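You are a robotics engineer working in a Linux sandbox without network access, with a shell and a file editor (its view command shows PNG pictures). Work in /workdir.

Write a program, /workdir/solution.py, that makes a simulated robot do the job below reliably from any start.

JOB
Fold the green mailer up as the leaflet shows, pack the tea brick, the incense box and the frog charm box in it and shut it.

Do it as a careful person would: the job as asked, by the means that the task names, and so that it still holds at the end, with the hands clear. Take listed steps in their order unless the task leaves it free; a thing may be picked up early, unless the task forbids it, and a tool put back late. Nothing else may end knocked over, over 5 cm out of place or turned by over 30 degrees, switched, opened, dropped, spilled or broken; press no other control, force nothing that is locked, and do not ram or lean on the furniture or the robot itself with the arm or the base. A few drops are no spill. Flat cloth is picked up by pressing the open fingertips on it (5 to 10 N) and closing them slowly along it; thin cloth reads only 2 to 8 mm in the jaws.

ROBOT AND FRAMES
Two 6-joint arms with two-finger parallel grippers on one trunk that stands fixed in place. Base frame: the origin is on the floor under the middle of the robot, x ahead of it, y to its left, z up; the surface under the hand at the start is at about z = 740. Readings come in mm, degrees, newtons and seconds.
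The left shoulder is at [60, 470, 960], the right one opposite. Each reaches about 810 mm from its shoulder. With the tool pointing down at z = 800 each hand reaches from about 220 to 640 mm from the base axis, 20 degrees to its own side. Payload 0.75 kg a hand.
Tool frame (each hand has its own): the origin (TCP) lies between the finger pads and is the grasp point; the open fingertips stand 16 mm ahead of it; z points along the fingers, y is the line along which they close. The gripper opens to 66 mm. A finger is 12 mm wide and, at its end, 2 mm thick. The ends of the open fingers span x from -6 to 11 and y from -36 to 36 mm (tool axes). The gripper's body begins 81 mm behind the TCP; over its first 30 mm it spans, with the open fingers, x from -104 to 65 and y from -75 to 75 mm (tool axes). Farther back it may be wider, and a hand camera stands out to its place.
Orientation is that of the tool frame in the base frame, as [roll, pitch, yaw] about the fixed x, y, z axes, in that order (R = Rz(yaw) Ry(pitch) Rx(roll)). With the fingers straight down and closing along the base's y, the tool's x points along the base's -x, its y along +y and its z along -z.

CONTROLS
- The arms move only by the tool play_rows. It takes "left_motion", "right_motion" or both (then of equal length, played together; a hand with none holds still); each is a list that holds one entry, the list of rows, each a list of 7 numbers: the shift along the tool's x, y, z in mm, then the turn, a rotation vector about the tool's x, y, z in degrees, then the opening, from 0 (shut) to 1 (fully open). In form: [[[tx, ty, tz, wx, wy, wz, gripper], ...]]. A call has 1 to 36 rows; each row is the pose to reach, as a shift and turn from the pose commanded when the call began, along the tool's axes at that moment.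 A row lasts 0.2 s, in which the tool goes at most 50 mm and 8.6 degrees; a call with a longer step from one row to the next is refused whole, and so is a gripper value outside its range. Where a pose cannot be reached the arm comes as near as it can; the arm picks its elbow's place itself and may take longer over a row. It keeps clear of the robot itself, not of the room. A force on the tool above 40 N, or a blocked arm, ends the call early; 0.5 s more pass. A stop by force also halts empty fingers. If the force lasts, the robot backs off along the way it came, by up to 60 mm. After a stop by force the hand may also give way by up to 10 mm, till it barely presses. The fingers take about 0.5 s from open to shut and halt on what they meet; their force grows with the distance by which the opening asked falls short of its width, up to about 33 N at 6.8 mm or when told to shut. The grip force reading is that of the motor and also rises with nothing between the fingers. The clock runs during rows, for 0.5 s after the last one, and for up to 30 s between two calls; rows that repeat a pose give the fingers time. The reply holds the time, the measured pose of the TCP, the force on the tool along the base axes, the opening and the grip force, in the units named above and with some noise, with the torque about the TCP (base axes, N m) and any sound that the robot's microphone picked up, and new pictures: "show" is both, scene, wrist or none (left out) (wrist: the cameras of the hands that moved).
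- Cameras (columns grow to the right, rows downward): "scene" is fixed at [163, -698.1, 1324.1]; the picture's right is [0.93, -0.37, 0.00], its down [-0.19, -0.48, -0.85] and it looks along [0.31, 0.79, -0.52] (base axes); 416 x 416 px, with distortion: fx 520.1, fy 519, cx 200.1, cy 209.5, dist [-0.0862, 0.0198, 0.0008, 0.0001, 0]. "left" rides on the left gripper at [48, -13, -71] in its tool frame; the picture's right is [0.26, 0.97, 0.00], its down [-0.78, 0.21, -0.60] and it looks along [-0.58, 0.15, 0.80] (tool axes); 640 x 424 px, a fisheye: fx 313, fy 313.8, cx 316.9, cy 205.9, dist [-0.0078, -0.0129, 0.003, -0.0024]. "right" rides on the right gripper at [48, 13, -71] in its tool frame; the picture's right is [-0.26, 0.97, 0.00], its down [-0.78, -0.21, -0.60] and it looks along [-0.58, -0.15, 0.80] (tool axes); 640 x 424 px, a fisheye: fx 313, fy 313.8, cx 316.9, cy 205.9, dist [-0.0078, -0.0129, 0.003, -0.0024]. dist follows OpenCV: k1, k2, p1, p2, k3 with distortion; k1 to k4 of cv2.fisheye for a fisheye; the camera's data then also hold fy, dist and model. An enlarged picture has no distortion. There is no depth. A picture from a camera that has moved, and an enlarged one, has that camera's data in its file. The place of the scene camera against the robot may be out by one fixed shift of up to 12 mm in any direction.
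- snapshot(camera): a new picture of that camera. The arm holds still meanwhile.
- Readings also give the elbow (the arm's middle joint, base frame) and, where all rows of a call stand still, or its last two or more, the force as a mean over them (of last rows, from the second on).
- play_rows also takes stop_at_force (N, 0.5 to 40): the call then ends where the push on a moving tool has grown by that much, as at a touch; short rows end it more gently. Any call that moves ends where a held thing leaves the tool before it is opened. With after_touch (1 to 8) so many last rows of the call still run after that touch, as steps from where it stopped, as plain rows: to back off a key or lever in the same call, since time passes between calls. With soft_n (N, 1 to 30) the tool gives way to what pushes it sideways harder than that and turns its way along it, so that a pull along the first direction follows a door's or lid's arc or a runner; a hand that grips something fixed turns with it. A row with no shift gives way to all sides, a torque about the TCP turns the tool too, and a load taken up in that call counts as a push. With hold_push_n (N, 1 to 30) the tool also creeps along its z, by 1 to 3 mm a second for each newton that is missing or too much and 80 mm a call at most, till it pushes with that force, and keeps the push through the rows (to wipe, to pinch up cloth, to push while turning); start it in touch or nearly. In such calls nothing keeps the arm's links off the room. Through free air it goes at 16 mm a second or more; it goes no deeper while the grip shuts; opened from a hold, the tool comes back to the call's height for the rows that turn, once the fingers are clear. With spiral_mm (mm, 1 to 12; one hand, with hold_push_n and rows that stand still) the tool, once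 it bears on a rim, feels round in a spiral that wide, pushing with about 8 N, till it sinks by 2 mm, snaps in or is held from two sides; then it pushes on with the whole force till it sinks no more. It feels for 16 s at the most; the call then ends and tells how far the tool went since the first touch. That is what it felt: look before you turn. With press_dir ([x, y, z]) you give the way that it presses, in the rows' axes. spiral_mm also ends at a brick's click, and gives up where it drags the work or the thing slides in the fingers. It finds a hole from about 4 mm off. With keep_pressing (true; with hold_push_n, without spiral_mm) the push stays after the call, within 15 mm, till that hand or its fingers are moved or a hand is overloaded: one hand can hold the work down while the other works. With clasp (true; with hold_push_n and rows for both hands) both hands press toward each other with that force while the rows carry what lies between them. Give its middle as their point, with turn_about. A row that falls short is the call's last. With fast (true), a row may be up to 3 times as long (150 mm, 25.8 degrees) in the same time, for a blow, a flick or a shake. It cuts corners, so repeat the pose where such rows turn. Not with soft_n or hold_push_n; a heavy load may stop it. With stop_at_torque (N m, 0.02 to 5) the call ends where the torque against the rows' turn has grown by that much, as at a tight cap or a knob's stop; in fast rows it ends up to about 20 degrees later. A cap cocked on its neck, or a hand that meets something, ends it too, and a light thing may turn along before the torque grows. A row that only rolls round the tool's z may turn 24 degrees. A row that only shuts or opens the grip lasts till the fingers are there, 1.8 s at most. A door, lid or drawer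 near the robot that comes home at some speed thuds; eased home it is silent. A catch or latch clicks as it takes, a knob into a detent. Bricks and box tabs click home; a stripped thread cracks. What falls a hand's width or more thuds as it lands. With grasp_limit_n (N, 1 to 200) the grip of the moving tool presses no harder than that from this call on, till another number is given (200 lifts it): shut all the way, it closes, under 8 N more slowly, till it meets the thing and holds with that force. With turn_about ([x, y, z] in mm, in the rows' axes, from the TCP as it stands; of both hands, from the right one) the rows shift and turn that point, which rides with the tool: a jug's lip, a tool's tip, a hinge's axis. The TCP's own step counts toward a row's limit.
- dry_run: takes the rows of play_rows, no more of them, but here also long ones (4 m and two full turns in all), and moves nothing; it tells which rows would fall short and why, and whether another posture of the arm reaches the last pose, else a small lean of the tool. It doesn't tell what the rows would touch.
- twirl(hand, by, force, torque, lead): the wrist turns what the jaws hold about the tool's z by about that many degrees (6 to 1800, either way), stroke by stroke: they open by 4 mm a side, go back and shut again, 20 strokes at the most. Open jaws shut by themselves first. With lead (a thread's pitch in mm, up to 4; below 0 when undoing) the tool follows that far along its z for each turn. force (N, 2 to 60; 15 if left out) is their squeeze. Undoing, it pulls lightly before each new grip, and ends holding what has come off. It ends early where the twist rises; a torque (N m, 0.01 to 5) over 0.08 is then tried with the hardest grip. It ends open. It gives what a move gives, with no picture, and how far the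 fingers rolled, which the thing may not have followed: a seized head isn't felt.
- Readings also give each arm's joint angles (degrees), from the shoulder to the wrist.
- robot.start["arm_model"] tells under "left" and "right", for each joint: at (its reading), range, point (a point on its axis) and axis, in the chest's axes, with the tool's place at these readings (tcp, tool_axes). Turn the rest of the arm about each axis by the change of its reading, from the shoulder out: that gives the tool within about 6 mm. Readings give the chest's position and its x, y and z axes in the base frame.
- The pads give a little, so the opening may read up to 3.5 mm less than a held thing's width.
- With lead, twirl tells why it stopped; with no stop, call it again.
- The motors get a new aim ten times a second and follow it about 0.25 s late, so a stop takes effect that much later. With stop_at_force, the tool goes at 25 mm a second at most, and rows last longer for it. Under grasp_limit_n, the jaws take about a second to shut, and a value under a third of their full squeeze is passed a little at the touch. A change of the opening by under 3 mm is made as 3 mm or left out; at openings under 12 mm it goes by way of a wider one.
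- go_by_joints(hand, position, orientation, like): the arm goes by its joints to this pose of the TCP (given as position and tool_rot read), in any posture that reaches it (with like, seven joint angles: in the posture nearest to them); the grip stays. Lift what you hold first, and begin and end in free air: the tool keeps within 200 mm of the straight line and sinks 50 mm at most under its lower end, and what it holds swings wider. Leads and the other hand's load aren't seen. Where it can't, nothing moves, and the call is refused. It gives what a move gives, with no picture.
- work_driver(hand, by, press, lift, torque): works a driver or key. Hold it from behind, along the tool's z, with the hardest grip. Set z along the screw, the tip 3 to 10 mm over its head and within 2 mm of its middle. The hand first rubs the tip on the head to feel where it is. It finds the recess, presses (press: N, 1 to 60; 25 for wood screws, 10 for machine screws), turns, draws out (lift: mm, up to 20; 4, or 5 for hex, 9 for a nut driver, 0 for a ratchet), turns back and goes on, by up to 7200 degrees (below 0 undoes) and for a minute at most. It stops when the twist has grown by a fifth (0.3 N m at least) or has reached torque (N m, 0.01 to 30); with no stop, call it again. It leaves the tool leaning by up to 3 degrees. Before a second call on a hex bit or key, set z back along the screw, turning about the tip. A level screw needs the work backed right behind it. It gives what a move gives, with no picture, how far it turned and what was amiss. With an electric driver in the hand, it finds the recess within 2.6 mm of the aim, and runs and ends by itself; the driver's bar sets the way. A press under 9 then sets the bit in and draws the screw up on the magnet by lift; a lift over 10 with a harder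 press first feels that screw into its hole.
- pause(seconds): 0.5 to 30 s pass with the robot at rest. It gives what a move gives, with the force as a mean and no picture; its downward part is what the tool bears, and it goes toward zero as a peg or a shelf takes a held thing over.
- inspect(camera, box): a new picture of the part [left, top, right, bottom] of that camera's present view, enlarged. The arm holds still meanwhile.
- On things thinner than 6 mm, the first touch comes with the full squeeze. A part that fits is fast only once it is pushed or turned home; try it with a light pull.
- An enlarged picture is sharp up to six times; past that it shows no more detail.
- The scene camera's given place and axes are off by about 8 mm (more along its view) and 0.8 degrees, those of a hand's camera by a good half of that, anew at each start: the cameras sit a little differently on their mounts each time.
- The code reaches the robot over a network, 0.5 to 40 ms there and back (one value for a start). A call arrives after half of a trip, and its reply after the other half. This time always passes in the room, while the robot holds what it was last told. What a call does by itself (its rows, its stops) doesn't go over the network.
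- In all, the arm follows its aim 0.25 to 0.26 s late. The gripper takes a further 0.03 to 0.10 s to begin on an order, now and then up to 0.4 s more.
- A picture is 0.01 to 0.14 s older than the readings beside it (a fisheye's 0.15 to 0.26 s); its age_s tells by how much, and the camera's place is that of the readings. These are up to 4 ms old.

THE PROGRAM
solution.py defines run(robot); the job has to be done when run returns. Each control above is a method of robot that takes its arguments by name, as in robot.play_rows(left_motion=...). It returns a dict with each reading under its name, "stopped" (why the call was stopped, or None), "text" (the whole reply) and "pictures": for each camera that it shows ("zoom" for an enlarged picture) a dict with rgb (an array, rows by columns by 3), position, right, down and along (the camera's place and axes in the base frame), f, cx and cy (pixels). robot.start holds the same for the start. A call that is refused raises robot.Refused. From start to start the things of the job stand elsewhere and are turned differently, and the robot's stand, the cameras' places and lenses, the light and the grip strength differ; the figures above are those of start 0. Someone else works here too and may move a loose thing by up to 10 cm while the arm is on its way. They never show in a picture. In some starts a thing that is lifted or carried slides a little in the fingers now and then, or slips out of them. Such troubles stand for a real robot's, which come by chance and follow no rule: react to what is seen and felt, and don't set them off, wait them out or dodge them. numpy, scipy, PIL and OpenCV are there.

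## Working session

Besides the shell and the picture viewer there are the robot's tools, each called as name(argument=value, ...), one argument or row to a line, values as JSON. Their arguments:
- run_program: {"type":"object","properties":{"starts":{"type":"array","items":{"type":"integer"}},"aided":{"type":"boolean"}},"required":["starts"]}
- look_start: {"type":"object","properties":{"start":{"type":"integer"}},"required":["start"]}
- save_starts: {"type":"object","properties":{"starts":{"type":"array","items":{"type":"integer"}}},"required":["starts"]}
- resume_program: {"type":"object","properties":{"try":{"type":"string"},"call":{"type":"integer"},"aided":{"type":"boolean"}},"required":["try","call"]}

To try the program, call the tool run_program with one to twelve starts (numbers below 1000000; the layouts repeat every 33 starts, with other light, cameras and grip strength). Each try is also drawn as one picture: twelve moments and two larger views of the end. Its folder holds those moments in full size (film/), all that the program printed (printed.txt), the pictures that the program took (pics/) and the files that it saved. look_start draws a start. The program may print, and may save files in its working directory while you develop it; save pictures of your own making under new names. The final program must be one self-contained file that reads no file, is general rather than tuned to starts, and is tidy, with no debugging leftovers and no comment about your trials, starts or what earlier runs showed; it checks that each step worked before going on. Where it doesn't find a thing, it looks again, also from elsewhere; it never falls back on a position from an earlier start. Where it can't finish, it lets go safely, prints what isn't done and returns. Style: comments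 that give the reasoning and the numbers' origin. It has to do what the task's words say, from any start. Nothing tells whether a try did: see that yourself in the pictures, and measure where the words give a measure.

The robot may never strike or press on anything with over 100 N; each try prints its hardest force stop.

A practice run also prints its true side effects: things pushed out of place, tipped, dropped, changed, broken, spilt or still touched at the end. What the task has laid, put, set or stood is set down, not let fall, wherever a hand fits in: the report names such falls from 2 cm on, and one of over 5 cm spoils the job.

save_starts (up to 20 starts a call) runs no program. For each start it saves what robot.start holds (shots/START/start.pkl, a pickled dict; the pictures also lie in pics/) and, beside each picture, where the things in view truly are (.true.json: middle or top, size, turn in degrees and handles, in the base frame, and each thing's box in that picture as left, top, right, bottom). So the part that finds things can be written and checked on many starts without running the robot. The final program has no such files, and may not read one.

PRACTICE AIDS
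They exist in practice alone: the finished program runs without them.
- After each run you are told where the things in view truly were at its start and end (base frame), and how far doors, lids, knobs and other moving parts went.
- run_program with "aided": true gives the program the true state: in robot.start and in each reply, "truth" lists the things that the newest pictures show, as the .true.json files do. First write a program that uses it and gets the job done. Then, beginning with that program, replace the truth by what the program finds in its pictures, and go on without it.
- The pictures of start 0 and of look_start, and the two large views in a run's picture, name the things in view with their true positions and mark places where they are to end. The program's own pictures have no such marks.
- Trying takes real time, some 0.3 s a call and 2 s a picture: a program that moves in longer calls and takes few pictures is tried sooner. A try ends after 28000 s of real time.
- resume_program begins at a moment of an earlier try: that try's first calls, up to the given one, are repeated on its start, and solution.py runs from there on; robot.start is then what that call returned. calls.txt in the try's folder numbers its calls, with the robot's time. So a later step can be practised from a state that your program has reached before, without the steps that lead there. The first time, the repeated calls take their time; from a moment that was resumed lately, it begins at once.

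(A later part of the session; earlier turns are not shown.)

```bash
cd /workdir/src && cat g_fold.py
```

```text
    # -- Helpers for all steps. Panels are named as for the left side: 1 is the own side, -1 the other.

    def key(self, name):
        return name if isinstance(name, str) else (name[0], name[1] * self.side)

    def fold(self, *names):
        return sum(self.mailer.folds[self.key(name)] for name in names)

    def shaped(self, shape):
        return self.mailer.changed({self.key(name): fold for name, fold in shape.items()})

    def expect(self, shape):
        self.mailer = self.shaped(shape)

    def placed(self, name, changes=()):
        return folded({**{panel: self.fold(panel) for panel in PANELS}, **dict(changes)})[name]

    def spot(self, name, point, changes=()):
        """Where a point of the flat blank's panel is, with the given creases changed."""
        axes, shift = self.placed(name, changes)
        return axes @ point + shift

    def riding(self, name, pose, changes=()):
        """A pose given against the flat blank's panel, carried along with it."""
        axes, shift = self.placed(name, changes)
        return Pose(axes @ pose.at + shift, axes @ pose.axes, pose.grip, axes @ pose.push)

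    def standing(self, without=()):
        """Points on whatever stands up from the table, save the named panels and items."""
        cloud = np.vstack([self.mailer.cloud([self.key(name) for name in without]),
                           *(points for name, points in self.things.items() if name not in without)])
        return cloud[cloud[:, 2] > TABLE + 8]

    def is_free(self, arm, stroke, need=6):
        """Whether the arm can make the stroke at ease, and without touching anything that stands."""
        ease, rows = self.rehearse(arm, stroke)
        cloud = self.obstacles(arm)
        cloud = cloud[cloud[:, 2] > TABLE + 8]
        return ease > 15 and all(hand_distance(*arm.pose(q), grip, cloud) > need for q, grip, _ in rows)

    def clearance(self, arm, stroke, cloud, avoid=np.zeros((0, 3))):
        """The least room in a stroke: at the joints, from deck, leaflet and table, from the cloud, and from the
        space that the other hand needs. Each is counted so that 15 is just enough."""
        room, rows = self.rehearse(arm, stroke)
        if room < 16:
            return room - 100
        for q, grip, _ in rows[::2]:
            at = arm.pose(q)
            points = hand_points(*at, grip)
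            room = min(room, deck_distance(points) + 5, leaflet_distance(points) + 30,
                       points[-len(BODY_POINTS):, 2].min() - TABLE + 10,
                       hand_distance(*at, grip, cloud) + 12, hand_distance(*at, grip, avoid) - 8)
        return room

    def choose(self, arm, strokes, without=PANELS, avoid=np.zeros((0, 3))):
        """Of the strokes {(look, lean aside, ...): parts}, the one that leaves the arm most room. It may touch the
        panels in `without`."""
        cloud = self.standing(without)
        scores = {stance: min(self.clearance(arm, sum(parts, []), cloud, avoid), 32) - abs(stance[1]) / 5
                  for stance, parts in strokes.items()}
        self.report('choose', max(scores, key=scores.get), max(scores.values()))
        return strokes[max(scores, key=scores.get)]

    def lift_off(self, arm, step=None):
        """Takes the force off, then the hand away: back along its fingers, unless told otherwise."""
        pose = self.aim(arm).moved(push=NONE)
        step = -50 * pose.axes[:, 2] if step is None else step
        self.go(arm, pose)
        self.go(arm, pose.moved(step / 5), pose.moved(step), speed=10)

    def let_go(self, arm):
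        held = self.aim(arm).moved(push=NONE)
        if arm.gap > 1:
            self.go(arm, held, held, *[held.moved(grip=max(arm.grip, .45))] * 3, grasp_limit_n=200)
        self.lift_off(arm)

    def stand_back(self, arm):
        self.swing(arm, vec(*self.WATCH), 1)

    def hands_off(self):
        for arm in self.arms.values():
            if arm.push.any():
                self.let_go(arm)
        for arm in self.arms.values():
            self.stand_back(arm)

    def press(self, arm, force):
        """Leans on what lies under the hand."""
        arm.goal = arm.q.copy()
        self.play({arm: [(arm.goal, arm.grip, -k * force * UP) for k in (.5, 1)]})
        if abs(arm.force[2] - force) > 4:
            self.play({arm: [(arm.goal, arm.grip, arm.push + np.clip(arm.force[2] - force, -8, 8) * UP)]})
        self.report('press', (self.frame.T @ arm.force).round())

    def check_hold(self):
        """A hand that takes hold drags the mailer a little; more than that means that it has missed."""
        was = self.mailer
        self.locate()
        if norm(self.mailer.origin - was.origin) > 15 or abs(wrap(self.mailer.yaw - was.yaw)) > 8:
            raise Trouble('the mailer is not where it was')

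    def pin(self, points, stroke, shapes=(), force=24, stay=False):
        """The other hand pins the blank to the table, at one of the points where it is clear of the own hand's
        stroke and of the shapes that the card will take."""
        card = np.vstack([self.standing(), *(self.shaped(shape).cloud() for shape in shapes)])
        spot = self.mailer.origin + self.frame @ vec(*points[0], CARD)[:3]
        card = card[(card[:, 2] > TABLE + 8) & (np.linalg.norm(card - spot, axis=1) > 14)]
        hand, held = self.sweep(self.own, stroke), self.aim(self.other)
        if held.push.any() and any(norm(held.at[:2] - point[:2]) < 12 for point in points):
            if hand_distance(*self.to_base(held), 0, card) > 6 and hand_distance(*self.to_base(held), 0, hand) > 22:
                return
        for arm in self.arms.values():
            if arm.push.any():
                self.let_go(arm)
        if not stay:
            self.stand_back(self.own)
        for pose in self.free_poses(self.other, points, hand, card)[:40]:
            down = [pose.moved(-height * pose.axes[:, 2]) for height in (50, 12, 0)]
            if self.is_free(self.other, down[:2], 1):
                self.report('pin', pose.at, pose.axes[:, 2], hand_distance(*self.to_base(pose), 0, card))
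                self.approach(self.other, down)
                self.go(self.other, down[1], speed=10)
                self.go(self.other, down[2], speed=2)
                self.press(self.other, force)
                return None if stay else self.check_hold()
        raise Trouble('no place to hold the blank')

    def slide(self, x, y, yaw):
        """Both hands press on the blank and slide it to a new place."""
        self.hands_off()
        self.face(1)
        step, spin = self.frame.T @ (vec(x, y, TABLE) - self.mailer.origin), wrap(yaw - self.mailer.yaw)
        shares = np.r_[0, steps(0, 1, 1 / max(norm(step) / 8, abs(spin) / 2.5, 1))]
        flat, strokes = self.fold('back') < 5, []
        for arm in (self.own, self.other):
            if flat:
                places = [(along, 115, CARD) for along in (0, 40, 85, 170)]
            elif arm.sign in self.locked:
                places = [(0, 85, 70)]
            else:
                places = [(0, out, CARD) for out in (175, 150, 50, 10) if out < SIDE or self.fold(*(
                    (name, arm.sign) for name, _ in SIDE_CREASES)) < 5]
            options, cloud = [], self.obstacles(arm)
            cloud = cloud[cloud[:, 2] > TABLE + 8]
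            for (along, out, height), look, lean, ahead in itertools.product(places, range(0, 360, 30), (0, 12, 24), (0, -12)):
                axes = upright(look, ahead, lean * arm.sign)
                stroke = [Pose(rz(spin * k) @ vec(along, out * arm.sign, height + 1) + step * k,
                               rz(-self.mailer.yaw if flat else spin * k) @ axes) for k in shares]
                moments = [self.to_base(stroke[k]) for k in (0, len(stroke) // 2, -1)]
                room = min(28, *(max(map(arm.ease, arm.postures(*at)), default=0) for at in moments))
                if room > 15:
                    # The blank may overhang the table's near edge, so it is pressed only where it is sure to lie.
                    room = min(room, hand_distance(*moments[0], 0, cloud[cloud[:, 2] > TABLE + height]) + 12,
                               *(min(deck_distance(hand_points(*at, 0)), at[0][0] - TABLE_EDGE + 5) for at in moments))
                if room > 15:
                    options.append((room - along / 100 + out / 100 + flat * lean / 10, stroke))
            for _, stroke in sorted(options, key=lambda option: -option[0]):
                path = [stroke[0].moved(-60 * stroke[0].axes[:, 2]), *stroke]
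                if self.rehearse(arm, path)[0] > 15 and self.is_free(arm, [path[0], path[1].moved(8 * UP)], 3):
                    break
            else:
                raise Trouble('the blank lies out of reach')
            self.report('slide', stroke[0].at, stroke[0].axes[:, 2])
            strokes.append(stroke)
            self.approach(arm, path)
        self.go_both(*([s[0].moved(-9 * s[0].axes[:, 2])] for s in strokes), speed=10)
        self.go_both(*([s[0].moved(-2 * UP), s[0].moved(push=-13 * UP)] for s in strokes), speed=2)
        # The table's friction would hold the soft arms back: it is fed forward.
        self.go_both(*([b.moved(push=arm.push + 5 * (b.at - a.at) / max(norm(b.at - a.at), 1)) for a, b in zip(s, s[1:])]
                       for s, arm in zip(strokes, self.arms.values())))
        self.peek('slid')
        self.go_both(*([s[-1].moved(push=-6 * UP), s[-1], s[-1], s[-1].moved(-60 * s[-1].axes[:, 2])] for s in strokes), speed=8)
        self.mailer = self.mailer.changed({'x': x, 'y': y, 'yaw': yaw})

    # -- Raising panels that lie flat

    def rim(self, flap, angle, height=0.):
        """The flap's edge, on its outer face, with the creases bent by `angle` in all."""
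        return self.spot(flap.panel, vec(*flap.edge, height), dict.fromkeys(flap.creases, angle / len(flap.creases)))

    def scoop(self, flap, top, hold, preload):
        """Lifts a flap that lies flat. One finger is set on the table beside its cut edge, and the jaws press it
        against that edge with a limited force, so that friction carries the edge up."""
        arm, way, first = self.own, flap.way, max(self.fold(*flap.creases), 0)

        def rise(angle):
            return self.rim(flap, angle, CARD / 2) - self.rim(flap, first, CARD / 2)

        beside = self.rim(flap, first) * (1, 1, 0) + 7 * way
        path = [60 * UP, NONE, rise(top / 2), rise(top), rise(top) + 40 * UP]
        stroke, = self.choose(arm, {stance: [[finger_at(beside + step, flap.tool(stance, 10), -way) for step in path]]
                                    for stance in STANCES})
        self.pin(hold, stroke, force=26)
        self.approach(arm, stroke)
        self.go(arm, stroke[1].moved(12 * UP), speed=10)
        self.go(arm, stroke[1].moved(-UP), speed=2)
        self.press(arm, 8)
        # The leaning jaw climbs as it closes, and would slip off the top of the edge: it is kept pressed down.
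        holder, start = self.aim(self.other), self.aim(arm).moved(grip=0)
        self.go(arm, *[start.moved(push=-10 * UP - 3 * way * k) for k in (0, 0, 0, .5, 1, 1, 1)], grasp_limit_n=3)
        if arm.gap < 30:
            raise Trouble('the finger missed the edge')
        start = start.moved(-(66 - arm.gap) / 2 * sin(10) * UP)
        # The table holds the blank with only a quarter of the holder's force, so the holder pushes back.
        self.go(self.other, holder.moved(push=holder.push + .6 * preload * way))
        self.go(arm, *[start.moved(push=-10 * UP - preload * way * k) for k in (.5, .75, 1, 1)], grasp_limit_n=.6 * preload)
        self.peek('loaded')
        lever = norm(rise(first + 60))
        angles = first + np.cumsum(np.minimum(np.arange(60) / 2, 4)) * 57.3 / lever  # a gentle start, then 4 mm a row
        self.go(arm, *(start.moved(rise(a), push=min((a - first) / 4, 2.5) * flap.along(a + 90) - preload * flap.along(a))
                       for a in [*angles[angles < top], top]))
        self.peek('up')
        self.go_both([self.aim(arm).moved(push=NONE, grip=1)] * 3, [holder])
        self.go(arm, stroke[-1], speed=10, grasp_limit_n=200)
        self.expect(dict.fromkeys(flap.creases, set_after(top) / len(flap.creases)))

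    def behind(self, flap, look, angle, lean, depth, grip):
        """A finger behind the flap, its tip `depth` past the edge. Till the flap leans away from the finger, its
        edge bears on the finger's face: the pad, or with the jaws shut the flank, which tapers by 25 degrees."""
        face = 90 - lean + (0 if grip else 25)
        tip = self.rim(flap, angle) - depth * flap.along(max(face, angle))
        tip[2] = max(tip[2], 6)
        return finger_at(tip, flap.tool(look, lean), -flap.way, grip)

    def cam(self, flap, stance, angles, leans, depth, grip):
        """Poses that take a raised flap through the angles by its edge. `leans` pairs angles with the hand's lean."""
        poses = [self.behind(flap, stance, a, np.interp(a, *leans), depth, grip) for a in angles]
        start = poses[0].moved(10 * flap.way)
        return [start.moved(50 * UP), start, *poses]

    def arc(self, flap, stance, keys, grip=0):
        """Poses of a fingertip on a flap's outer face, through keys of distance from the crease, angle and lean."""
        crease = PANELS[flap.creases[0]][2]
        hinge = vec(*flap.edge, CARD / 2) * (1 - np.abs(flap.way)) + crease * flap.way
        keys = np.array(keys, float)
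        keys = [keys[0]] + [a + k * (b - a) for a, b in zip(keys, keys[1:]) for k in steps(0, 1, 5 / max(abs(b - a)[1], 5))]
        return [finger_at(hinge + radius * flap.along(angle) + 2.5 * flap.along(angle - 90), flap.tool(stance, lean),
                          -flap.way, grip) for radius, angle, lean in keys]

    def push_over(self, flap, hold, stances, stroke_for, forces=()):
        """Bends a wall over with the stroke, in the stance that suits it best, pressing it down before the way back."""
        there, back = self.choose(self.own, {stance: stroke_for(stance) for stance in stances})
        self.pin(hold, there + back, [dict.fromkeys(flap.creases, a) for a in steps(0, 165 if forces else 90, 15)])
        self.approach(self.own, there + back)
        self.go(self.own, *there, speed=12)
        self.peek('there')
        for force in forces:
            self.go(self.own, *[there[-1].moved(push=-k * force * UP) for k in (.8, 1, 1)])
            self.peek(force)
        self.go(self.own, *back, speed=12)
        self.expect(dict.fromkeys(flap.creases, 85 if forces else 78))

    def lift_by(self, flap, crease, top, holds, last_lean):
        """Pinches a raised flap and pulls the panels that it hangs on up by it, about `crease`."""
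        arm, first = self.own, self.fold(*flap.creases) - 10
        bent = {name: 80 / len(flap.creases) for name in flap.creases}
        parent, _, distance, _ = PANELS[flap.creases[0]]
        joint = vec(*flap.edge, CARD / 2) * (1 - np.abs(flap.way)) + distance * flap.way
        grasp = self.spot(flap.panel, vec(*flap.edge, CARD / 2) - 24 * flap.way, bent) - self.spot(parent, joint)
        angles = [self.fold(crease), *steps(self.fold(crease), top, 5)]
        shapes = [{crease: a, **{name: max(80 - a, 0) / len(flap.creases) for name in flap.creases}} for a in angles]

        def strokes(stance):
            grab = self.cam(flap, stance, [first, *steps(first, 80, 4)], [(30, 80), (22, 10)], 24, .7)
            pull = []
            for shape in shapes:
                lean = np.interp(shape[crease], (0, top / 2, top), (10, 5, last_lean))
                spin = turn(np.cross(UP, flap.way) * (lean - 10))
                pull.append(Pose(self.spot(parent, joint, shape) + spin @ grasp, flap.tool(stance, lean)))
            return grab, pull
        grab, pull = self.choose(arm, {stance: strokes(stance) for stance in STANCES})
        self.pin(holds[0], grab)
        self.approach(arm, grab + pull)
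        self.go(arm, *grab[1:], speed=10)
        self.peek('cam')
        self.go(arm, *[finger_at(pull[0].at + 1.5 * flap.way, pull[0].axes, -flap.way, g) for g in (.6, .5, .4, .3, .2, .1, 0, 0)])
        self.expect(bent)
        self.peek('pinched')
        self.pin(holds[1], pull, shapes[::3], stay=True)
        self.go(arm, *pull, speed=12)
        self.peek('pulled')
        rest = pull[int(len(pull) * .6)]
        self.go(arm, *pull[:int(len(pull) * .6):-1], rest, rest.moved(grip=.8), rest.moved(grip=.8))
        self.go(arm, rest.moved(60 * UP, grip=.8))
        self.expect({**dict.fromkeys(flap.creases, 15), crease: set_after(top)})

    # -- The front and back walls and their ears

    def raise_back(self):
        flap = Flap(['back'], 'back', (LID, -35))
        over = [(56, min(self.fold('back') - 5, 70), 62), (56, 75, 56), (56, 100, 35), (58, 135, 10), (59, 158, 0)]

        def stroke(stance):
            poses = self.arc(flap, stance, over)
            away = [poses[0].moved(vec(90, 0, 30)), poses[0].moved(vec(40, 0, 0))]
            return away + poses, poses[::-1] + away[::-1]
        self.push_over(flap, [(0, -145), (0, -152)], itertools.product((0, 45, -45, 90, -90, 112, -112), (0, 12, 24, 34)), stroke, (16, 23, 29))

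    def raise_front(self):
        flap = Flap(['front'], 'front', (-117.8, -55))
        first = self.fold('front') - 10

        def stroke(stance):
            leans = [(60, 110, 135, 165), (12, 18, 28, 35)]
            lift = self.cam(flap, stance, [first, *steps(first, first + 12, 2), *steps(first + 12, 100, 4)], leans, 14, 1)
            over = [(54, 104, 18), (57, 135, 28), (58, 158, 35)]
            back = self.arc(flap, stance, over[::-1] + [(54, 70, 18)], .45)
            return lift + self.arc(flap, stance, over, .45), back + [back[-1].moved(60 * UP)]
        self.push_over(flap, [(0, -145), (10, -152)], STANCES, stroke, (16, 23, 29))

    def fold_ear(self, wall, top):
        """Sweeps an ear in with the shut hand, which lies well over to pass under the lid's wing. The push ends low
        on the ear, where it has little leverage to bend the wall back."""
        arm, ear, way = self.own, (wall + ' ear', 1), PANELS[wall][1][0]
        first = min(self.fold(ear) - 25, -35)

        def stroke(look, leans, headings):
            poses = []
            for angle in [first, *steps(first, top, 6)]:
                shape = {ear: angle, wall: np.interp(angle, (-10, 50, 100, 150), (self.fold(wall), 85, 78, 68))}
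                point = vec(way * (WALL + np.interp(angle, (80, 140), (27, 15))), EAR + 33, -2)
                axes = upright(look, 0, np.interp(angle, (60, top), leans))
                poses.append(Pose(self.spot(ear, point, shape), rz(way * np.interp(angle, (0, 70, top), headings)) @ axes))
            leave = poses[:-int((top - 65) / 6):-1]
            return [poses[0].moved(-60 * poses[0].axes[:, 2]), *poses], leave + [leave[-1].moved(vec(0, 40, 40))]
        ends = {'back': [((55, 55), (-25, 5, 30)), ((55, 55), (-15, 10, 35))],
                'front': [((45, 35), (-8, 5, 25)), ((40, 25), (0, 15, 35))]}[wall]
        push, leave = self.choose(arm, {(look, 0, *end): stroke(look, *end) for look in range(0, 360, 30) for end in ends},
                                  ['front', 'back', ear])
        self.pin(BASE_POINTS + [(0, -125)], push + leave)
        self.approach(arm, push + leave)
        self.go(arm, *push, speed=10)
        self.peek('in')
        self.go(arm, *leave)
        self.expect({ear: set_after(top), wall: min(self.fold(wall), 70)})

    def stand_back_wall(self):
        """Folding the ears has bent the back wall out again: a push on the lid's wing stands it up."""
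        first = self.fold('back') - 12

        def stroke(stance):
            axes = rz(-28) @ upright(stance[0], 0, 60 + stance[1] / 2)
            poses = [Pose(self.spot(('wing', 1), vec(WALL + 112, 116, -2), {'back': a}), axes) for a in [first, *steps(first, 96, 4)]]
            return [poses[0].moved(-50 * axes[:, 2]), *poses], [poses[-6], poses[-6].moved(-50 * axes[:, 2])]
        self.push_over(Flap(['back'], 'back', (LID, 0)), BASE_POINTS + [(0, -125)], itertools.product(range(0, 360, 30), ASIDE), stroke)

    # -- The side walls

    def hold_front(self, avoid, depth=17, force=10):
        """The other hand pinches the front wall, stands it upright and bears down on it, which holds the whole box."""
        arm, first = self.other, self.fold('front')

        def stroke(look, aside):
            # As far out as the finger's flank, which widens by 25 degrees, still misses the side wall.
            y = -74 - depth * sin(aside) / cos(aside) + (3 + .47 * depth / cos(aside)) / cos(aside)

            def at(angle, grip=0.):
                pose = Pose((-117.8 + depth, y, CARD / 2), ry(-90) @ upright(look, 0, aside), grip)
                return self.riding('front', pose, {'front': angle})
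            enter = at(first, .45)
            return [enter.moved(-45 * enter.axes[:, 2]), enter, at(first), at(first)], [at(a) for a in [first, *steps(first, 91, 3)]]
        strokes = {(look, 0, aside): stroke(look, aside) for look in (90, -90) for aside in (-25, -33, -40, -46)}
        enter, pull = self.choose(arm, strokes, ['front'], avoid)
        self.approach(arm, enter + pull)
        self.go(arm, *enter, speed=10)
        self.go(arm, *pull, *[pull[-1].moved(push=-force * UP)] * 2, speed=4)
        self.expect({'front': 91})
        self.peek('front held')
        self.check_hold()

    def iron_strokes(self):
        """Poses of the shut hand that push the side wall up by its inner wall, and iron its top flat with the
        fingers' flank. Without that the whole bend may go into the second crease, and the tab would stay too high."""
        # The finger first rises with the cut edge, which would jam on it, then stays low till the inner wall stands.
        path = [(238, 60, 42), (238, 7, 42), (215, 7, 42), (196, 25, 42)]
        for side in np.linspace(0, 90, 19):
            point = self.spot(('inner', 1), vec(0, INNER + 22, -1.5), zip(SIDE_CREASES, (side, 10, 75 - side / 6)))
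            path.append((*point[1:], np.interp(side, (10, 70), (42, 62))))

        def stroke(look, heading, x):
            return [[Pose((x, y, z), rz(heading) @ upright(look, 0, lean)) for y, z, lean in path + [(60, 76, 62)]]]
        strokes = {(look, 0, heading, x): stroke(look, heading, x)
                   for look in (180, 90, -90) for heading in (0, -12, -24) for x in (-10, -25)}
        return self.choose(self.own, strokes, ['front', ('front ear', 1), ('back ear', 1), *SIDE_CREASES])[0]

    def roll_strokes(self):
        """Poses in which the inner finger pushes the side up, close to its top, and then takes the inner wall down
        into the box, while the outer finger comes in behind the side wall."""
        def pose(side, curl):
            reach = np.interp(curl, (100, 115, 140, 180), (18, 36, 40, 44))
            lean = np.interp(side + curl, (110, 185, 200, 230), (10, 20, 20, 0))
            point = self.spot(('inner', 1), vec(0, INNER + reach, -1.5), zip(SIDE_CREASES, (side, curl / 2, curl / 2)))
            outside = SIDE + np.interp(curl, (100, 115), (50, 3))
            grip = min((outside - point[1]) / cos(lean) / 66, 1) if curl > 100 else 1
            return finger_at(point, turn(-12 * Y) @ upright(180, 0, lean), Y, grip)
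        poses = [pose(side, min(side + 50, 100)) for side in np.linspace(25, 90, 14)]
        poses += [pose(90, curl) for curl in (*steps(100, 115, 2.5), *steps(115, 176, 5))]
        return [poses[0].moved(vec(0, 15, 50)), *poses]

    def hold_for_side(self):
        if self.other.push.any() and self.aim(self.other).at[2] > 30:
            return
        self.hands_off()
        self.locate()
        roll = self.roll_strokes()
        strokes = self.iron_strokes(), roll + [roll[-1].moved(90 * UP, grip=.5)]
        self.hold_front(np.vstack([self.sweep(self.own, stroke) for stroke in strokes]))

    def iron_side(self):
        self.hold_for_side()
        arm, rise = self.own, self.iron_strokes()
        self.approach(arm, rise)
        self.go(arm, *rise[:-1], speed=10)
        self.peek('stop')
        self.go(arm, rise[-1], speed=4)
        for push in ((0, -5, -8), (0, -8, -16), (0, -6, -24)):
            self.go(arm, *[rise[-1].moved(vec(0, -2, -3), push=push)] * 2)
        self.peek('ironed')
        self.go(arm, rise[-1], rise[-2], *rise[-4:-12:-2], rise[-12].moved(vec(0, 25, 40)))
        self.expect(dict(zip(SIDE_CREASES, (47, 45, 40))))

    def roll_side(self):
        """Rolls the inner wall over, squeezes it to the side wall and presses both down till the tab clicks."""
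        self.hold_for_side()
        arm, roll, clicks = self.own, self.roll_strokes(), self.clicks
        self.approach(arm, roll)
        self.go(arm, *roll[:15], speed=10)
        self.peek('stood')
        self.go(arm, *roll[15:], speed=10)
        self.peek('over')
        clamp = roll[-1].moved(grip=0)
        self.go(arm, *[clamp] * 4, grasp_limit_n=15)
        self.peek('squeezed')
        self.go(arm, *(clamp.moved(push=-force * UP) for force in (10, 18, 24, 28, 28)))
        self.peek('down')
        closed = arm.gap < 10.5  # two thicknesses of card with an ear between them
        self.go(arm, clamp, clamp)
        self.go(arm, *(clamp.moved(grip=grip) for grip in (.2, .3, .4, .5, .5)), grasp_limit_n=200)
        self.lift_off(arm, 90 * UP)
        self.expect(dict(zip(SIDE_CREASES, (90, 78, 102))))
        self.check_hold()
        if self.fold(*SIDE_CREASES[1:]) < 165:
            return
        top = Pose((0, 83, 70), turn(-12 * Y) @ upright(180, 0, 8))
        self.approach(arm, [top.moved(40 * UP), top])
        self.go(arm, top.moved(10 * UP))
        self.go(arm, top, speed=2)
        for force in (12, 21, 27):
            self.go(arm, *[top.moved(push=-force * UP)] * 2)
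            self.peek(force)
            if force > 20 and self.clicks > clicks:
                break
        self.lift_off(arm)
        self.report('side', closed, self.clicks - clicks)
        if self.clicks > clicks:
            self.locked.add(self.side)
            self.expect(dict.fromkeys([*SIDE_CREASES, 'front', 'back', ('front ear', 1), ('back ear', 1)], 90))
            self.let_go(self.other)
```

```bash
cd /workdir/src && cat h_shut.py j_plan.py k_look.py z_dev.py t1.py mk.sh
```

```text
    # -- The lid

    def fold_tuck(self, top):
        """Pinches the tuck flap from the side and rolls it over. A mere push would bend the lid's crease instead."""
        arm, first, rest = self.own, self.fold('tuck'), set_after(top)

        def stroke(look, slant):
            def at(angle, grip=0.):
                pose = Pose((TUCK + 33, 46, CARD / 2), rz(-slant) @ upright(look, 0, 90), grip)
                return self.riding('tuck', pose, {'tuck': angle})
            enter, leave = at(first, .5), at(rest, .5)
            return ([enter.moved(-55 * enter.axes[:, 2]), enter, at(first), at(first)], [at(a) for a in steps(first, top, 5)],
                    [*(at(a) for a in steps(top, rest, 8)), leave, leave, leave.moved(-55 * leave.axes[:, 2])])
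        strokes = {(look, 0, slant): stroke(look, slant) for look in (0, 180) for slant in (10, 20, 30)}
        enter, roll, leave = self.choose(arm, strokes, ['tuck'])
        tuck = [self.shaped({'tuck': a}).cloud([name for name in PANELS if name != 'tuck']) for a in (60, 90, top)]
        self.hold_front(np.vstack([self.sweep(arm, enter + roll + leave), *tuck]), 22, 18)
        self.approach(arm, enter + roll + leave)
        self.go(arm, *enter, speed=10)
        self.peek('pinched')
        self.go(arm, *roll)
        self.peek('rolled')
        self.go(arm, *leave, speed=10)
        self.expect({'tuck': rest})
        self.let_go(self.other)

    def fold_wing(self, top):
        """One finger takes the wing round till it nearly lies on the lid, while the other backs the lid."""
        arm, wing = self.own, ('wing', 1)
        first = self.fold(wing) - 15

        def stroke(look, lean):
            poses = []
            for angle in [first, *steps(first, top, 6)]:
                point = self.spot(wing, vec(LID + 52, WING + np.interp(angle, (40, 120), (46, 36)), -.5), {wing: angle})
                behind = self.spot('lid', vec(LID + 52, 0, -np.interp(angle, (90, 130), (12, .5))))[0]
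                axes = rz(np.interp(angle, (0, 80), (-25, 0))) @ upright(look, 0, lean)
                poses.append(finger_at(point, axes, X, np.clip((behind - point[0]) / 66, 0, 1)))
            leave = poses[:-int((top - 65) / 6):-2]
            return [poses[0].moved(-50 * poses[0].axes[:, 2]), *poses], leave + [leave[-1].moved(vec(0, 45, 30))]
        strokes = {(look, 0, lean): stroke(look, lean) for look in (90, -90) for lean in (50, 60, 70)}
        push, leave = self.choose(arm, strokes, ['lid', wing])
        self.hold_front(self.sweep(arm, push + leave), 26, 18)
        self.approach(arm, push + leave)
        self.go(arm, *push, speed=10)
        self.peek('wing')
        self.go(arm, *leave)
        self.expect({wing: set_after(top)})
        self.let_go(self.other)

    def shut(self):
        """One finger bends the tuck flap in while the other pushes the lid down."""
        arm, lid, first = self.own, self.fold('lid'), self.fold('tuck') - 15

        def stroke(look, aside, y):
            def wedge(lid, tuck):
                shape, lean = {'lid': lid, 'tuck': tuck}, np.interp(lid, (0, 50, 72), (0, -18, -25))
                point = self.spot('tuck', vec(TUCK + np.interp(lid, (50, 72), (34, 22)), y, -.5), shape)
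                normal, on_lid = self.placed('lid', shape)[0][:, 2], self.spot('lid', vec(TUCK, y, -.5), shape)
                gap = (on_lid - point) @ normal / (ry(lean)[:, 0] @ normal) + np.interp(tuck, (60, 100), (15, 0))
                push = -UP * np.interp(tuck, (first + 15, first + 40), (0, 2.5))
                return finger_at(point, ry(lean) @ upright(look, 0, aside), X, np.clip(gap / 66, 0, 1), push)
            poses = [wedge(lid, tuck) for tuck in [first, *steps(first, 118, 6)]]
            poses += [wedge(angle, np.interp(angle, (50, 72), (118, 106))) for angle in steps(lid, 72, 3)]
            last = poses[-1]
            on_lid = self.placed('lid', {'lid': 72})
            point = on_lid[0].T @ (last.at + last.axes[:, 1] * np.sign(last.axes[0, 1]) * 33 * last.grip - on_lid[1])
            press = [finger_at(self.spot('lid', point, {'lid': angle}), ry(np.interp(angle, (72, 78), (-25, 3))) @ upright(look, 0, aside),
                               -X, np.interp(angle, (72, 75, 80), (last.grip, last.grip + .05, 1)), -5 * UP) for angle in steps(72, 90, 1.5)]
            return [poses[0].moved(-50 * poses[0].axes[:, 2]), *poses], press
        strokes = {(look, 0, aside, y): stroke(look, aside, y) for look in (90, -90) for aside in (10, 20, 30) for y in (-30, -10)}
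        carry, press = self.choose(arm, strokes, ['lid', 'tuck', 'front'])
        self.pin([(10, -85, 70)], carry + press, [{'lid': a, 'tuck': 115} for a in (30, 60, 90)], 26)
        self.approach(arm, carry + press)
        self.go(arm, *carry[:-8], speed=10)
        self.peek('carried')
        self.go(arm, *carry[-8:], speed=10)
        self.peek('entered')
        self.go(arm, *press, speed=8)
        self.peek('down')
        for force in (12, 20):
            self.go(arm, *[press[-1].moved(push=-force * UP)] * 2)
        self.peek('pressed')
        self.expect({'lid': 90, 'tuck': 90})
        self.hands_off()

    # -- The steps in their order

    def recover(self):
        """After a step has gone wrong: whatever is carried is set down, and both hands back off."""
        for arm in self.arms.values():
            try:
                if arm.load and arm.gap > 20:
                    self.put_back(arm)
                arm.load = None
                if not np.allclose(arm.goal, self.WATCH, atol=3):
                    self.let_go(arm)
            except Trouble:
                self.anchor(arm)
        self.hands_off()

    def put_back(self, arm):
        """Lowers the item that the arm carries to the table, or to the mailer's floor if it is over that."""
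        pose = self.aim(arm)
        if abs(pose.at[0]) < 100 and 45 < abs(pose.at[1]) < 150:
            pose = pose.moved(Y * (170 * np.sign(pose.at[1]) - pose.at[1]))
        self.go(arm, pose, pose.moved((CARD + 5 - pose.at[2]) * UP), speed=6)
        self.release(arm, 5)

    def achieve(self, what, *stages, tries=3, look=None):
        """Works through the stages (action, test), looking after each action which is the last whose test holds.
        An action is told how often it has been tried."""
        tried = [0] * len(stages)
        while True:
            (look or self.locate)()
            stage = max((k + 1 for k, (_, test) in enumerate(stages) if test()), default=0)
            self.report_stage(what, stage, tried)
            if stage == len(stages):
                return
            if tried[stage] == tries:
                raise Trouble(what)
            try:
                if not look:
                    self.keep_in_place()
                stages[stage][0](tried[stage])
            except Trouble as trouble:
                self.report_trouble(trouble)
                self.recover()
                if look:
                    self.locate()
                    self.find_items()
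            tried[stage] += 1

    def bent_by(self, angle, *creases):
        return lambda: self.fold(*creases) >= angle

    def place_blank(self, x, y, yaw):
        side, self.station = self.side, None
        self.achieve('sliding the mailer into place', (lambda _: self.slide(x, y, yaw), lambda: self.astray(x, y, yaw) < 1),
                     tries=5)
        self.station = x, y, yaw
        self.face(side)

    def astray(self, x, y, yaw):
        return max(norm(self.mailer.origin - (x, y, TABLE)) / 8, abs(wrap(self.mailer.yaw - yaw)) / 3)

    def keep_in_place(self):
        """The strokes leave the arms little to spare, so a mailer that has strayed is brought back."""
        if self.station and self.astray(*self.station) > 2.2:
            self.place_blank(*self.station)

    def make_room(self):
        """The blank is laid aslant, so that both its ends are in reach, and what lies in the way is set aside. If there
        is no place for that yet, there is one once the blank has moved."""
        def bother(slant):
            needed = self.needed_room(slant)
            return abs(wrap(slant[2] - self.mailer.yaw)) / 25 + sum(
                1 if self.free_places(item, needed) else 4 for item in self.items if self.is_in_the_way(item, needed))
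        slant = min(SLANT_PLACES, key=bother)
        for _ in range(2):
            needed = self.needed_room(slant)
            for item in self.items:
                self.achieve(f'setting the {item.name} aside', (lambda _: self.set_aside(item, needed), lambda: not (
                    self.is_in_the_way(item, needed) and self.free_places(item, needed))), look=lambda: None)
            if self.astray(*slant) < 1:
                break
            self.place_blank(*slant)
            self.find_items()
        self.station = slant

    def raise_walls(self):
        """A crease keeps only half of its bend, so each wall is bent nearly flat onto the base."""
        near = -1 if self.mailer.yaw > 0 else 1
        self.face(near)
        self.achieve('lifting the front wall', (lambda n: self.scoop(FRONT_FLAP, 45, [(22, 35)], 10 + 3 * n),
                                                self.bent_by(12, 'front')), tries=4)
        self.mark('front1')
        self.face(-near)
        on_lid, on_side = [(160, -10), (150, -10), (140, -10)], [(0, -145), (0, -152)]
        self.achieve('raising the back wall',
                     (lambda n: self.scoop(TUCK_FLAP, 50, on_lid, 10 + 3 * n), self.bent_by(12, 'tuck')),
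                     (lambda _: self.lift_by(TUCK_FLAP, 'back', 120, [on_lid, on_side], -12), self.bent_by(40, 'back')),
                     (lambda _: self.raise_back(), self.bent_by(74, 'back')), tries=4)
        self.mark('back')
        self.place_blank(*SQUARE_PLACE)
        self.mark('square')
        self.achieve('raising the front wall', (lambda _: self.raise_front(), self.bent_by(74, 'front')))

    def fold_ears(self):
        for side, wall in itertools.product((1, -1), ('back', 'front')):
            self.face(side)
            self.achieve('folding the ears in', (lambda _: self.fold_ear(wall, 170), self.bent_by(78, (wall + ' ear', 1))))
        self.mark('ears')
        if self.fold('back') < 75:
            self.achieve('standing the back wall up', (lambda _: self.stand_back_wall(), self.bent_by(70, 'back')))

    def make_sides(self):
        for side in (1, -1):
            self.face(side)
            self.achieve('raising the side walls and rolling them in',
                         (lambda n: self.scoop(INNER_FLAP, 70, [(12, 10), (6, 0), (6, -20), (0, -20)], 9 + 2 * n),
                          self.bent_by(15, *SIDE_CREASES[1:])),
                         (lambda _: self.lift_by(Flap(SIDE_CREASES[1:], ('inner', 1), (-10, INNER_END)), ('side', 1), 65,
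                                                 [BASE_POINTS] * 2, 0), self.bent_by(18, ('side', 1))),
                         (lambda _: self.iron_side(), lambda: self.fold(('side', 1)) > 35 and self.fold(('top', 1)) > 33),
                         (lambda _: self.roll_side(), lambda: self.side in self.locked and self.fold(*SIDE_CREASES) > 255))
            self.mark(f'side{side}')
        self.hands_off()

    def is_inside(self, item):
        return np.abs(self.local(item)[0][:2] / (WALL, EAR)).max() < 1

    def pack(self):
        self.face(1)
        self.locate()
        self.find_items()
        for item, y, side in zip(self.items, (18, -23, -5), (1, -1, 0)):
            stages = [(lambda _: self.put_in(item, y, 0 if side else 8), lambda: self.is_inside(item))]
            if side:
                stages.append((lambda _: self.push_aside(item, side),
                               lambda: self.is_inside(item) and side * self.local(item)[0][1] + item.size[1] / 2 > 64.5))
            self.achieve(f'packing the {item.name}', *stages, look=lambda: None)
        self.hands_off()

    def close_lid(self):
        self.face(1)
        self.achieve('folding the tuck flap', (lambda n: self.fold_tuck(112 + 8 * n), self.bent_by(45, 'tuck')))
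        self.mark('tuck')
        for side in (1, -1):
            self.face(side)
            self.achieve('folding the wings', (lambda n: self.fold_wing(171 + n), self.bent_by(86, ('wing', 1))))
        self.mark('wings')
        self.face(1)
        self.achieve('shutting the lid', (lambda _: self.shut(), self.bent_by(85, 'lid')))

    # -- Looking

    def locate(self):
        """The free hands step back and look where the mailer is and how it is folded."""
        free = [arm for arm in self.arms.values() if not (arm.push.any() or arm.load)]
        for arm in free:
            self.stand_back(arm)
        if self.stirred:
            self.see_mailer([self.photo(arm) for arm in free])
            self.stirred = False

    def find_items(self):
        for arm in self.arms.values():
            self.swing(arm, vec(*self.SEARCH[0]), 1)
            self.see_items(self.photo(arm))
            self.stand_back(arm)



import pickle, time, traceback
from PIL import Image
np.set_printoptions(precision=1, suppress=True, linewidth=200)
TRUE={'front wall':'front','back wall':'back','lid':'lid','tuck flap':'tuck'}
for _w,_s in(('left',1),('right',-1)):
    for _a,_b in(('front ear','front ear'),('back ear','back ear'),('lid wing','wing'),('outer wall','side'),('wall top','top'),('inner wall','inner')): TRUE[f'{_w} {_a}']=(_b,_s)
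def short(k): return k if isinstance(k,str) else ''.join(w[0] for w in k[0].split()).upper()+'-+'[k[1]>0]
def fm(v,k=0): return ' '.join(f'%.{k}f'%x for x in v)
class Dev(Job):
    def __init__(s,robot):
        super().__init__(robot); s.log=[]; s.T={}; s.n=0; s.k=0; s.off=np.zeros(3); s.t=0
        if 'STATE' in globals():
            st=min(map(pickle.loads,STATE),key=lambda st:sum(norm(a.q-st['arms'][k]['q'])+norm(a.shoulder-st['arms'][k]['shoulder'])+100*abs(st['rest'].get('t',0)-robot.start['time']) for k,a in s.arms.items()))
            for k,a in s.arms.items(): a.__dict__.update(st['arms'][k])
            s.__dict__.update(st['rest']); s.mailer=Mailer(*st['mailer']); s.face(s.side); s.stirred=True
            for i,v in zip(s.items,st.get('items',[])): i.at,i.yaw=v
        s.note(robot.start,'start')
    def say(s,*w):
        with open('trace.txt','a') as f: print(s.n,*[round(x,1) if isinstance(x,float) else x for x in w],file=f)
    def mark(s,name):
        m=s.mailer
        st={'arms':{k:a.__dict__ for k,a in s.arms.items()},'mailer':(m.x,m.y,m.yaw,m.folds),'rest':{k:v for k,v in s.__dict__.items() if k not in('robot','arms','own','other','mailer','log','items')},'items':[(i.at,i.yaw) for i in s.items]}
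        pickle.dump(st,open(f'state_{name}.pkl','wb')); open('marks.txt','a').write(f'{name} {s.n}\n'); s.say('== mark',name,'t',s.t)
    def note(s,r,control):
        for t in r.get('truth') or []: s.T[t['name'].replace('green mailer ','')]=dict(t,n=s.n)
        m=s.mailer; s.t=r.get('time',s.t)
        s.log.append(dict(r,control=control,n=s.n,side=s.side,off=s.off,mailer=m and (m.x,m.y,m.yaw,dict(m.folds)),items=[(i.at,i.yaw) for i in s.items],arm={k:dict(q=a.q,goal=a.goal,gap=a.gap,errors=a.errors,grip=a.grip,sent=a.sent,push=a.push) for k,a in s.arms.items()}))
    def call(s,control,**kw):
        try: r=super().call(control,**kw)
        except s.robot.Refused as e: s.n+=1; s.say('! refused',control,str(e)[:200]); raise
        s.n+=1; s.note(r,control)
        odd=[l for l in r['text'].split('\n') if not l.startswith(('left_','right_','chest','time')) and 'joints allow' not in l and l.strip()]
        if odd and control=='play_rows': s.say('!',str(odd)[:250])
        return r
    def true_place(s):
        t=s.T['green mailer']; A=[(0,0)]; B=[t['centre'][:2]]
        for n,xy in(('front wall',(-50.5,0)),('back wall',(50.5,0)),('left outer wall',(0,88.3)),('right outer wall',(0,-88.3))):
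            if n in s.T and s.T[n]['n']==t['n']: A.append(xy); B.append(s.T[n]['pivot'][:2])
        A=np.array(A,float);B=np.array(B,float)
        return least_squares(lambda x:np.r_[(A@rz(x[2])[:2,:2].T+x[:2]-B).ravel(),wrap(x[2]-t['yaw']-90)],[*B[0],wrap(t['yaw']+90)]).x
    def true_folds(s,age=99999): return {k:s.T[n]['now'] for n,k in TRUE.items() if n in s.T and s.T[n]['n']>=s.n-age}
    def tie(s):
        p=s.true_place(); m=s.mailer; d=m.yaw-p[2]; s.off=np.r_[vec(m.x,m.y)-rz(d)[:2,:2]@p[:2],d]; s.say('tie',p,s.off)
    def cheat(s):
        p=s.true_place(); xy=rz(s.off[2])[:2,:2]@p[:2]+s.off[:2]; s.mailer=Mailer(*xy,p[2]+s.off[2],{**s.mailer.folds,**s.true_folds(1)})
    def see_mailer(s,views): s.log[-1]['use']=('mailer',len(views)); s.cheat()
    def peek(s,tag=''):
        if not s.T: return
        t=s.T['green mailer']; F=s.frame.T; a=s.own; o=s.other; p=s.true_place()
        s.say('  ',tag,'at',fm(s.where(a).at),'miss',fm(s.where(a).at-s.aim(a).at,1),'F',fm(F@a.force),'gap',a.gap,'| oF',fm(F@o.force),'| m',fm((*p,t['tilt']),1),s.changes())
    def true_item(s,item):
        t=s.T[item.name]; item.at=np.r_[rz(s.off[2])[:2,:2]@t['centre'][:2]+s.off[:2],t['foot_top_z'][0]]; item.yaw=t['yaw']+s.off[2]; s.things[item.name]=item.cloud()
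    def see_items(s,view):
        s.log[-1]['use']=('items',)
        for i in s.items:
            if i.name in s.T: s.true_item(i)
    def look_at(s,item,arm): s.photo(arm); s.log[-1]['use']=('item',item.name); s.true_item(item)
    def peek_arm(s,a,tag):
        if not s.T: return
        p=s.true_place()
        its=[f"{i.name[:3]} {fm(rz(-p[2])@(vec(*t['centre'])-vec(*p[:2],TABLE)))} {wrap(2*(t['yaw']-p[2]))/2:.0f}/{t['tilt']}" for i in s.items for t in[s.T[i.name]] if t['n']==s.n]
        s.say('  ',tag,'at',fm(s.where(a).at),'miss',fm(s.where(a).at-s.aim(a).at,1),'F',fm(s.frame.T@a.force),'gap',a.gap,'| m',fm(p,1),*its)
    def changes(s):
        seen=s.__dict__.setdefault('seen',{}); new={k:v for k,v in s.true_folds(1).items() if abs(v-seen.get(k,0))>1.5}; seen.update(new)
        return ' '.join(f'{short(k)}={v:.0f}' for k,v in new.items())
    def report(s,*w): s.say('    ',*w)
    def report_stage(s,what,stage,tried):
        m=s.mailer; s.say('#',what,s.side,'stage',stage,tried,'m',fm((m.x,m.y,m.yaw)),s.changes())
    def report_trouble(s,e): s.say('TROUBLE',repr(e)[:200],[f'{f.name}:{f.lineno}' for f in traceback.extract_tb(e.__traceback__)][1:7])
    def save(s):
        pickle.dump(s.log,open('log.pkl','wb'))
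def run(robot):
    b=Dev(robot)
    try: trial(b); print('END',b.n,b.t)
    except Exception as e:
        b.report_trouble(e); print('FAIL',b.n,repr(e)[:200])
    finally: b.save()
def trial(b):
    b.survey(); b.tie()
    for i in b.items: b.true_item(i)
    b.mark('cal')
    for step in(b.make_room,b.raise_walls,b.fold_ears,b.make_sides,b.pack,b.close_lid):
        step(); b.mark(step.__name__)
#!/bin/bash
# mk.sh trial.py  (ST=run/name embeds the marked states of those runs);  mk.sh alone builds the final program
cd /workdir/src; cat [a-s]_*.py > ../solution.py
if [ -n "$1" ]; then
  if [ -n "$ST" ]; then python3 - >> ../solution.py <<PY
import glob,sys,os
run,name='$ST'.split('/')
if name[0]=='@':
    import pickle
    for r in run.split(','):
      for d in glob.glob(f'/workdir/runs/{r}*'):
        L=pickle.load(open(d+'/log.pkl','rb')); n=int(name[1:]); e=[x for x in L if x['n']==n][0]
        st=pickle.load(open((glob.glob(d+'/state_*.pkl') or [os.environ['BASE']])[0],'rb'))
        for k in(1,-1): st['arms'][k].update(e['arm'][k])
        st['mailer']=e['mailer']; st['rest'].update(n=n,side=e['side'],T={},seen={}); pickle.dump(st,open(f'{d}/state_{name}.pkl','wb')); open(d+'/marks.txt','a').write(f'{name} {n}\\n')
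F=[f for r in run.split(',') for f in sorted(glob.glob(f'/workdir/runs/{r}*/state_{name}.pkl'))]
print('STATE=',[open(f,'rb').read() for f in F])
for f in F: d=os.path.dirname(f); print(os.path.basename(d),[l.strip() for l in open(d+'/marks.txt') if l.split()[0]==name],file=sys.stderr)
PY
  fi
  cat z_dev.py "$@" >> ../solution.py
fi
python3 -m py_compile ../solution.py
```

```bash
cd /workdir && grep -v "stops so far" runs/081_start1/trace.txt | tail -70 | cut -c1-260; cat runs/081_start1/marks.txt
```

```text
261 # folding the ears in 1 stage 0 [0] m 415 3 3 
261 # sliding the mailer into place 1 stage 0 [0] m 415 3 3 
265      slide [  0. 175.   4.] [ 0.  0. -1.]
266      slide [   0. -175.    4.] [ 0.  0. -1.]
270    slid at -9 173 4 miss 1.6 1.0 -0.2 F 7 2 11 gap 0.0 | oF 7 -1 14 | m 401.0 0.3 0.0 0.0 
275 # sliding the mailer into place 1 stage 1 [1] m 400 1 0 
275      choose (210, 0, (40, 25), (0, 15, 35)) 25.9
275      pin [   0. -125.    3.] [-0.  0. -1.] 18.6
281      press [ 2.  2. 26.]
287    in at -45 54 19 miss 2.3 1.2 0.6 F -1 1 0 gap 0.0 | oF 1 2 25 | m 401.4 1.2 0.2 0.0 front=67 FE+=172
292 # folding the ears in 1 stage 1 [1] m 401 1 0 FE+=92
292 # folding the ears in -1 stage 0 [0] m 401 1 0 
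292      choose (300, 0, (55, 55), (-15, 10, 35)) 24.5
296      pin [  6. -40.   3.] [-0.  0. -1.] 9.9
301      press [ 1.  1. 20.]
307    in at 44 54 15 miss -3.7 1.3 -3.4 F -2 2 -0 gap 0.0 | oF 1 1 20 | m 401.2 1.0 -0.0 0.0 back=73 BE-=171
312 # folding the ears in -1 stage 1 [1] m 401 1 0 BE-=92
312 # folding the ears in -1 stage 0 [0] m 401 1 0 
312      choose (210, 0, (40, 25), (0, 15, 35)) 26.5
314      pin [   0. -125.    3.] [-0.   0.2 -1. ] 18.1
319      press [ 4.  4. 26.]
325    in at -45 55 18 miss 2.5 2.4 -0.4 F -1 2 1 gap 0.0 | oF 2 0 26 | m 402.2 3.2 0.7 0.0 front=61 FE-=172
330 # folding the ears in -1 stage 1 [1] m 402 3 1 front=69 FE-=93
330 == mark ears t 962.4
330 # standing the back wall up -1 stage 1 [0] m 402 3 1 
330 == mark fold_ears t 962.4
330 # raising the side walls and rolling them in 1 stage 0 [0, 0, 0, 0] m 402 3 1 
330      choose (90, 0) 32.0
334      pin [12. 10.  3.] [ 0.2  0.1 -1. ] 18.2
339      press [ 4.  5. 22.]
345      press [ 1. -0.  8.]
348    loaded at 23 208 4 miss -0.4 5.9 -1.1 F -1 13 9 gap 33.9 | oF -0 -7 23 | m 402.8 2.8 0.7 0.0 
349    up at 21 154 69 miss -1.8 -3.8 -1.3 F 1 -2 1 gap 0.6 | oF 0 -7 23 | m 402.7 1.9 -0.1 0.0 I+=42
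354 # raising the side walls and rolling them in 1 stage 1 [1, 0, 0, 0] m 402 2 0 
354      choose (-90, 0) 32.0
356      pin [  6. -40.   3.] [ 0.2 -0.1 -1. ] 20.3
361      press [ 5.  6. 26.]
364    cam at -12 148 50 miss -1.6 1.7 -0.6 F -1 1 -1 gap 45.8 | oF 4 4 25 | m 403.8 2.8 -0.0 0.0 S+=5 T+=7 I+=66
365    pinched at -9 168 49 miss 1.3 -1.4 1.6 F 2 -2 -0 gap 1.9 | oF 4 3 25 | m 403.8 2.4 0.1 0.0 S+=7
366    pulled at -11 122 105 miss -0.9 1.3 -4.4 F 1 0 -5 gap 1.9 | oF 2 3 26 | m 403.4 2.6 0.3 0.0 S+=62 T+=0 I+=28
370 # raising the side walls and rolling them in 1 stage 2 [1, 1, 0, 0] m 402 3 1 S+=28
376      choose (-90, 0, 0, -10) 32.0
376      choose (90, 0, -46) 14.2
381    front held at -39 207 236 miss 0.2 -0.2 1.0 F 1 -0 -1 gap 65.9 | oF -1 3 7 | m 400.4 2.3 0.9 0.0 front=90
382      choose (-90, 0, 0, -10) 32.0
385    stop at -9 68 87 miss 1.3 0.9 1.2 F 0 1 1 gap 0.0 | oF -1 1 7 | m 400.8 1.4 0.7 0.0 S+=90 T+=10 I+=64
389    ironed at -20 52 71 miss -10.0 -6.4 -2.3 F 0 -5 16 gap 0.0 | oF -0 2 6 | m 400.8 1.4 0.7 0.0 back=76 BE+=127 S+=83 I+=103
392 # raising the side walls and rolling them in 1 stage 3 [1, 1, 1, 0] m 400 1 1 back=74 BE+=91 S+=39
395    stood at 2 96 65 miss -0.4 0.4 3.4 F -3 4 1 gap 65.9 | oF 0 1 7 | m 400.6 1.4 0.9 0.0 S+=90 T+=7 I+=89
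396 ! ['stopped in row 21 (left hand): the held thing left the tool; the commanded pose is now the measured one']
399    over at 3 82 32 miss 2.6 -1.6 6.2 F -1 2 2 gap 14.1 | oF -2 -5 8 | m 400.8 1.2 0.7 0.0 T+=50 I+=122
400    squeezed at 4 83 31 miss 3.5 0.0 5.7 F 1 1 9 gap 9.6 | oF -0 -1 6 | m 401.4 1.0 0.2 0.0 FE+=90 T+=55
401    down at 0 85 20 miss 0.5 1.4 -5.4 F 5 -5 16 gap 8.3 | oF -2 -1 7 | m 401.4 1.0 0.2 0.0 T+=58
408 # raising the side walls and rolling them in 1 stage 3 [1, 1, 1, 1] m 400 2 1 BE+=87 I+=70
411    stood at 3 97 62 miss 0.2 1.7 0.1 F -2 1 0 gap 65.9 | oF -1 -1 8 | m 400.2 2.6 1.3 0.0 BE+=92 S+=70 T+=35 I+=78
414 TROUBLE Trouble('a move was cut short: stopped in row 18 (left hand): the force on the tool passed its limit at 44 N (the readings are from after the stop); the commanded pose is now the measured one') ['<lambda>:1718', 'roll_side:1296', 'go:711', 'play:70
427 # raising the side walls and rolling them in 1 stage 2 [1, 1, 1, 2] m 403 2 1 FE+=92 BE+=94 S+=51 T+=14 I+=70
427      choose (-90, 0, 0, -25) 32.0
427      choose (90, 0, -40) 18.1
432    front held at -37 208 236 miss 0.0 0.7 1.2 F 1 1 1 gap 64.0 | oF 1 1 7 | m 402.7 3.1 2.2 0.0 back=84
433      choose (180, 0, 0, -25) 29.5
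436    stop at -26 68 86 miss -1.0 0.3 0.3 F -3 1 0 gap 0.0 | oF -0 1 6 | m 402.6 3.0 2.2 0.0 S+=69 T+=17 I+=80
440    ironed at -28 58 70 miss -3.4 0.0 -3.5 F 1 1 20 gap 0.0 | oF 1 1 7 | m 402.6 2.8 2.2 0.0 BE+=100 T+=26 I+=90
444 # raising the side walls and rolling them in 1 stage 3 [1, 1, 2, 2] m 402 3 2 BE+=94
447    stood at 2 98 62 miss 0.0 2.4 0.1 F -0 1 0 gap 65.9 | oF 0 1 7 | m 402.6 2.8 2.2 0.0 S+=82 T+=21 I+=88
448    over at 0 81 27 miss 0.3 -2.4 1.5 F -2 3 -0 gap 16.3 | oF -1 0 8 | m 402.4 2.8 2.2 0.0 back=86 FE+=90 BE+=90 S+=90 T+=42 I+=127
449    squeezed at 3 83 27 miss 3.2 -0.3 1.6 F -1 3 -0 gap 9.3 | oF 1 -0 6 | m 403.8 1.6 1.3 0.0 T+=54 I+=124
450    down at 3 84 24 miss 2.6 0.4 -1.8 F 5 -4 18 gap 8.3 | oF 1 2 6 | m 403.6 1.4 1.7 0.0 T+=60 I+=119
457 # raising the side walls and rolling them in 1 stage 3 [1, 1, 2, 3] m 403 2 2 BE+=88 I+=73
457 TROUBLE Trouble('raising the side walls and rolling them in') ['trial:1849', 'make_sides:1712', 'achieve:1633']
cal 47
make_room 111
front1 132
back 201
square 226
raise_walls 243
ears 330
fold_ears 330
```

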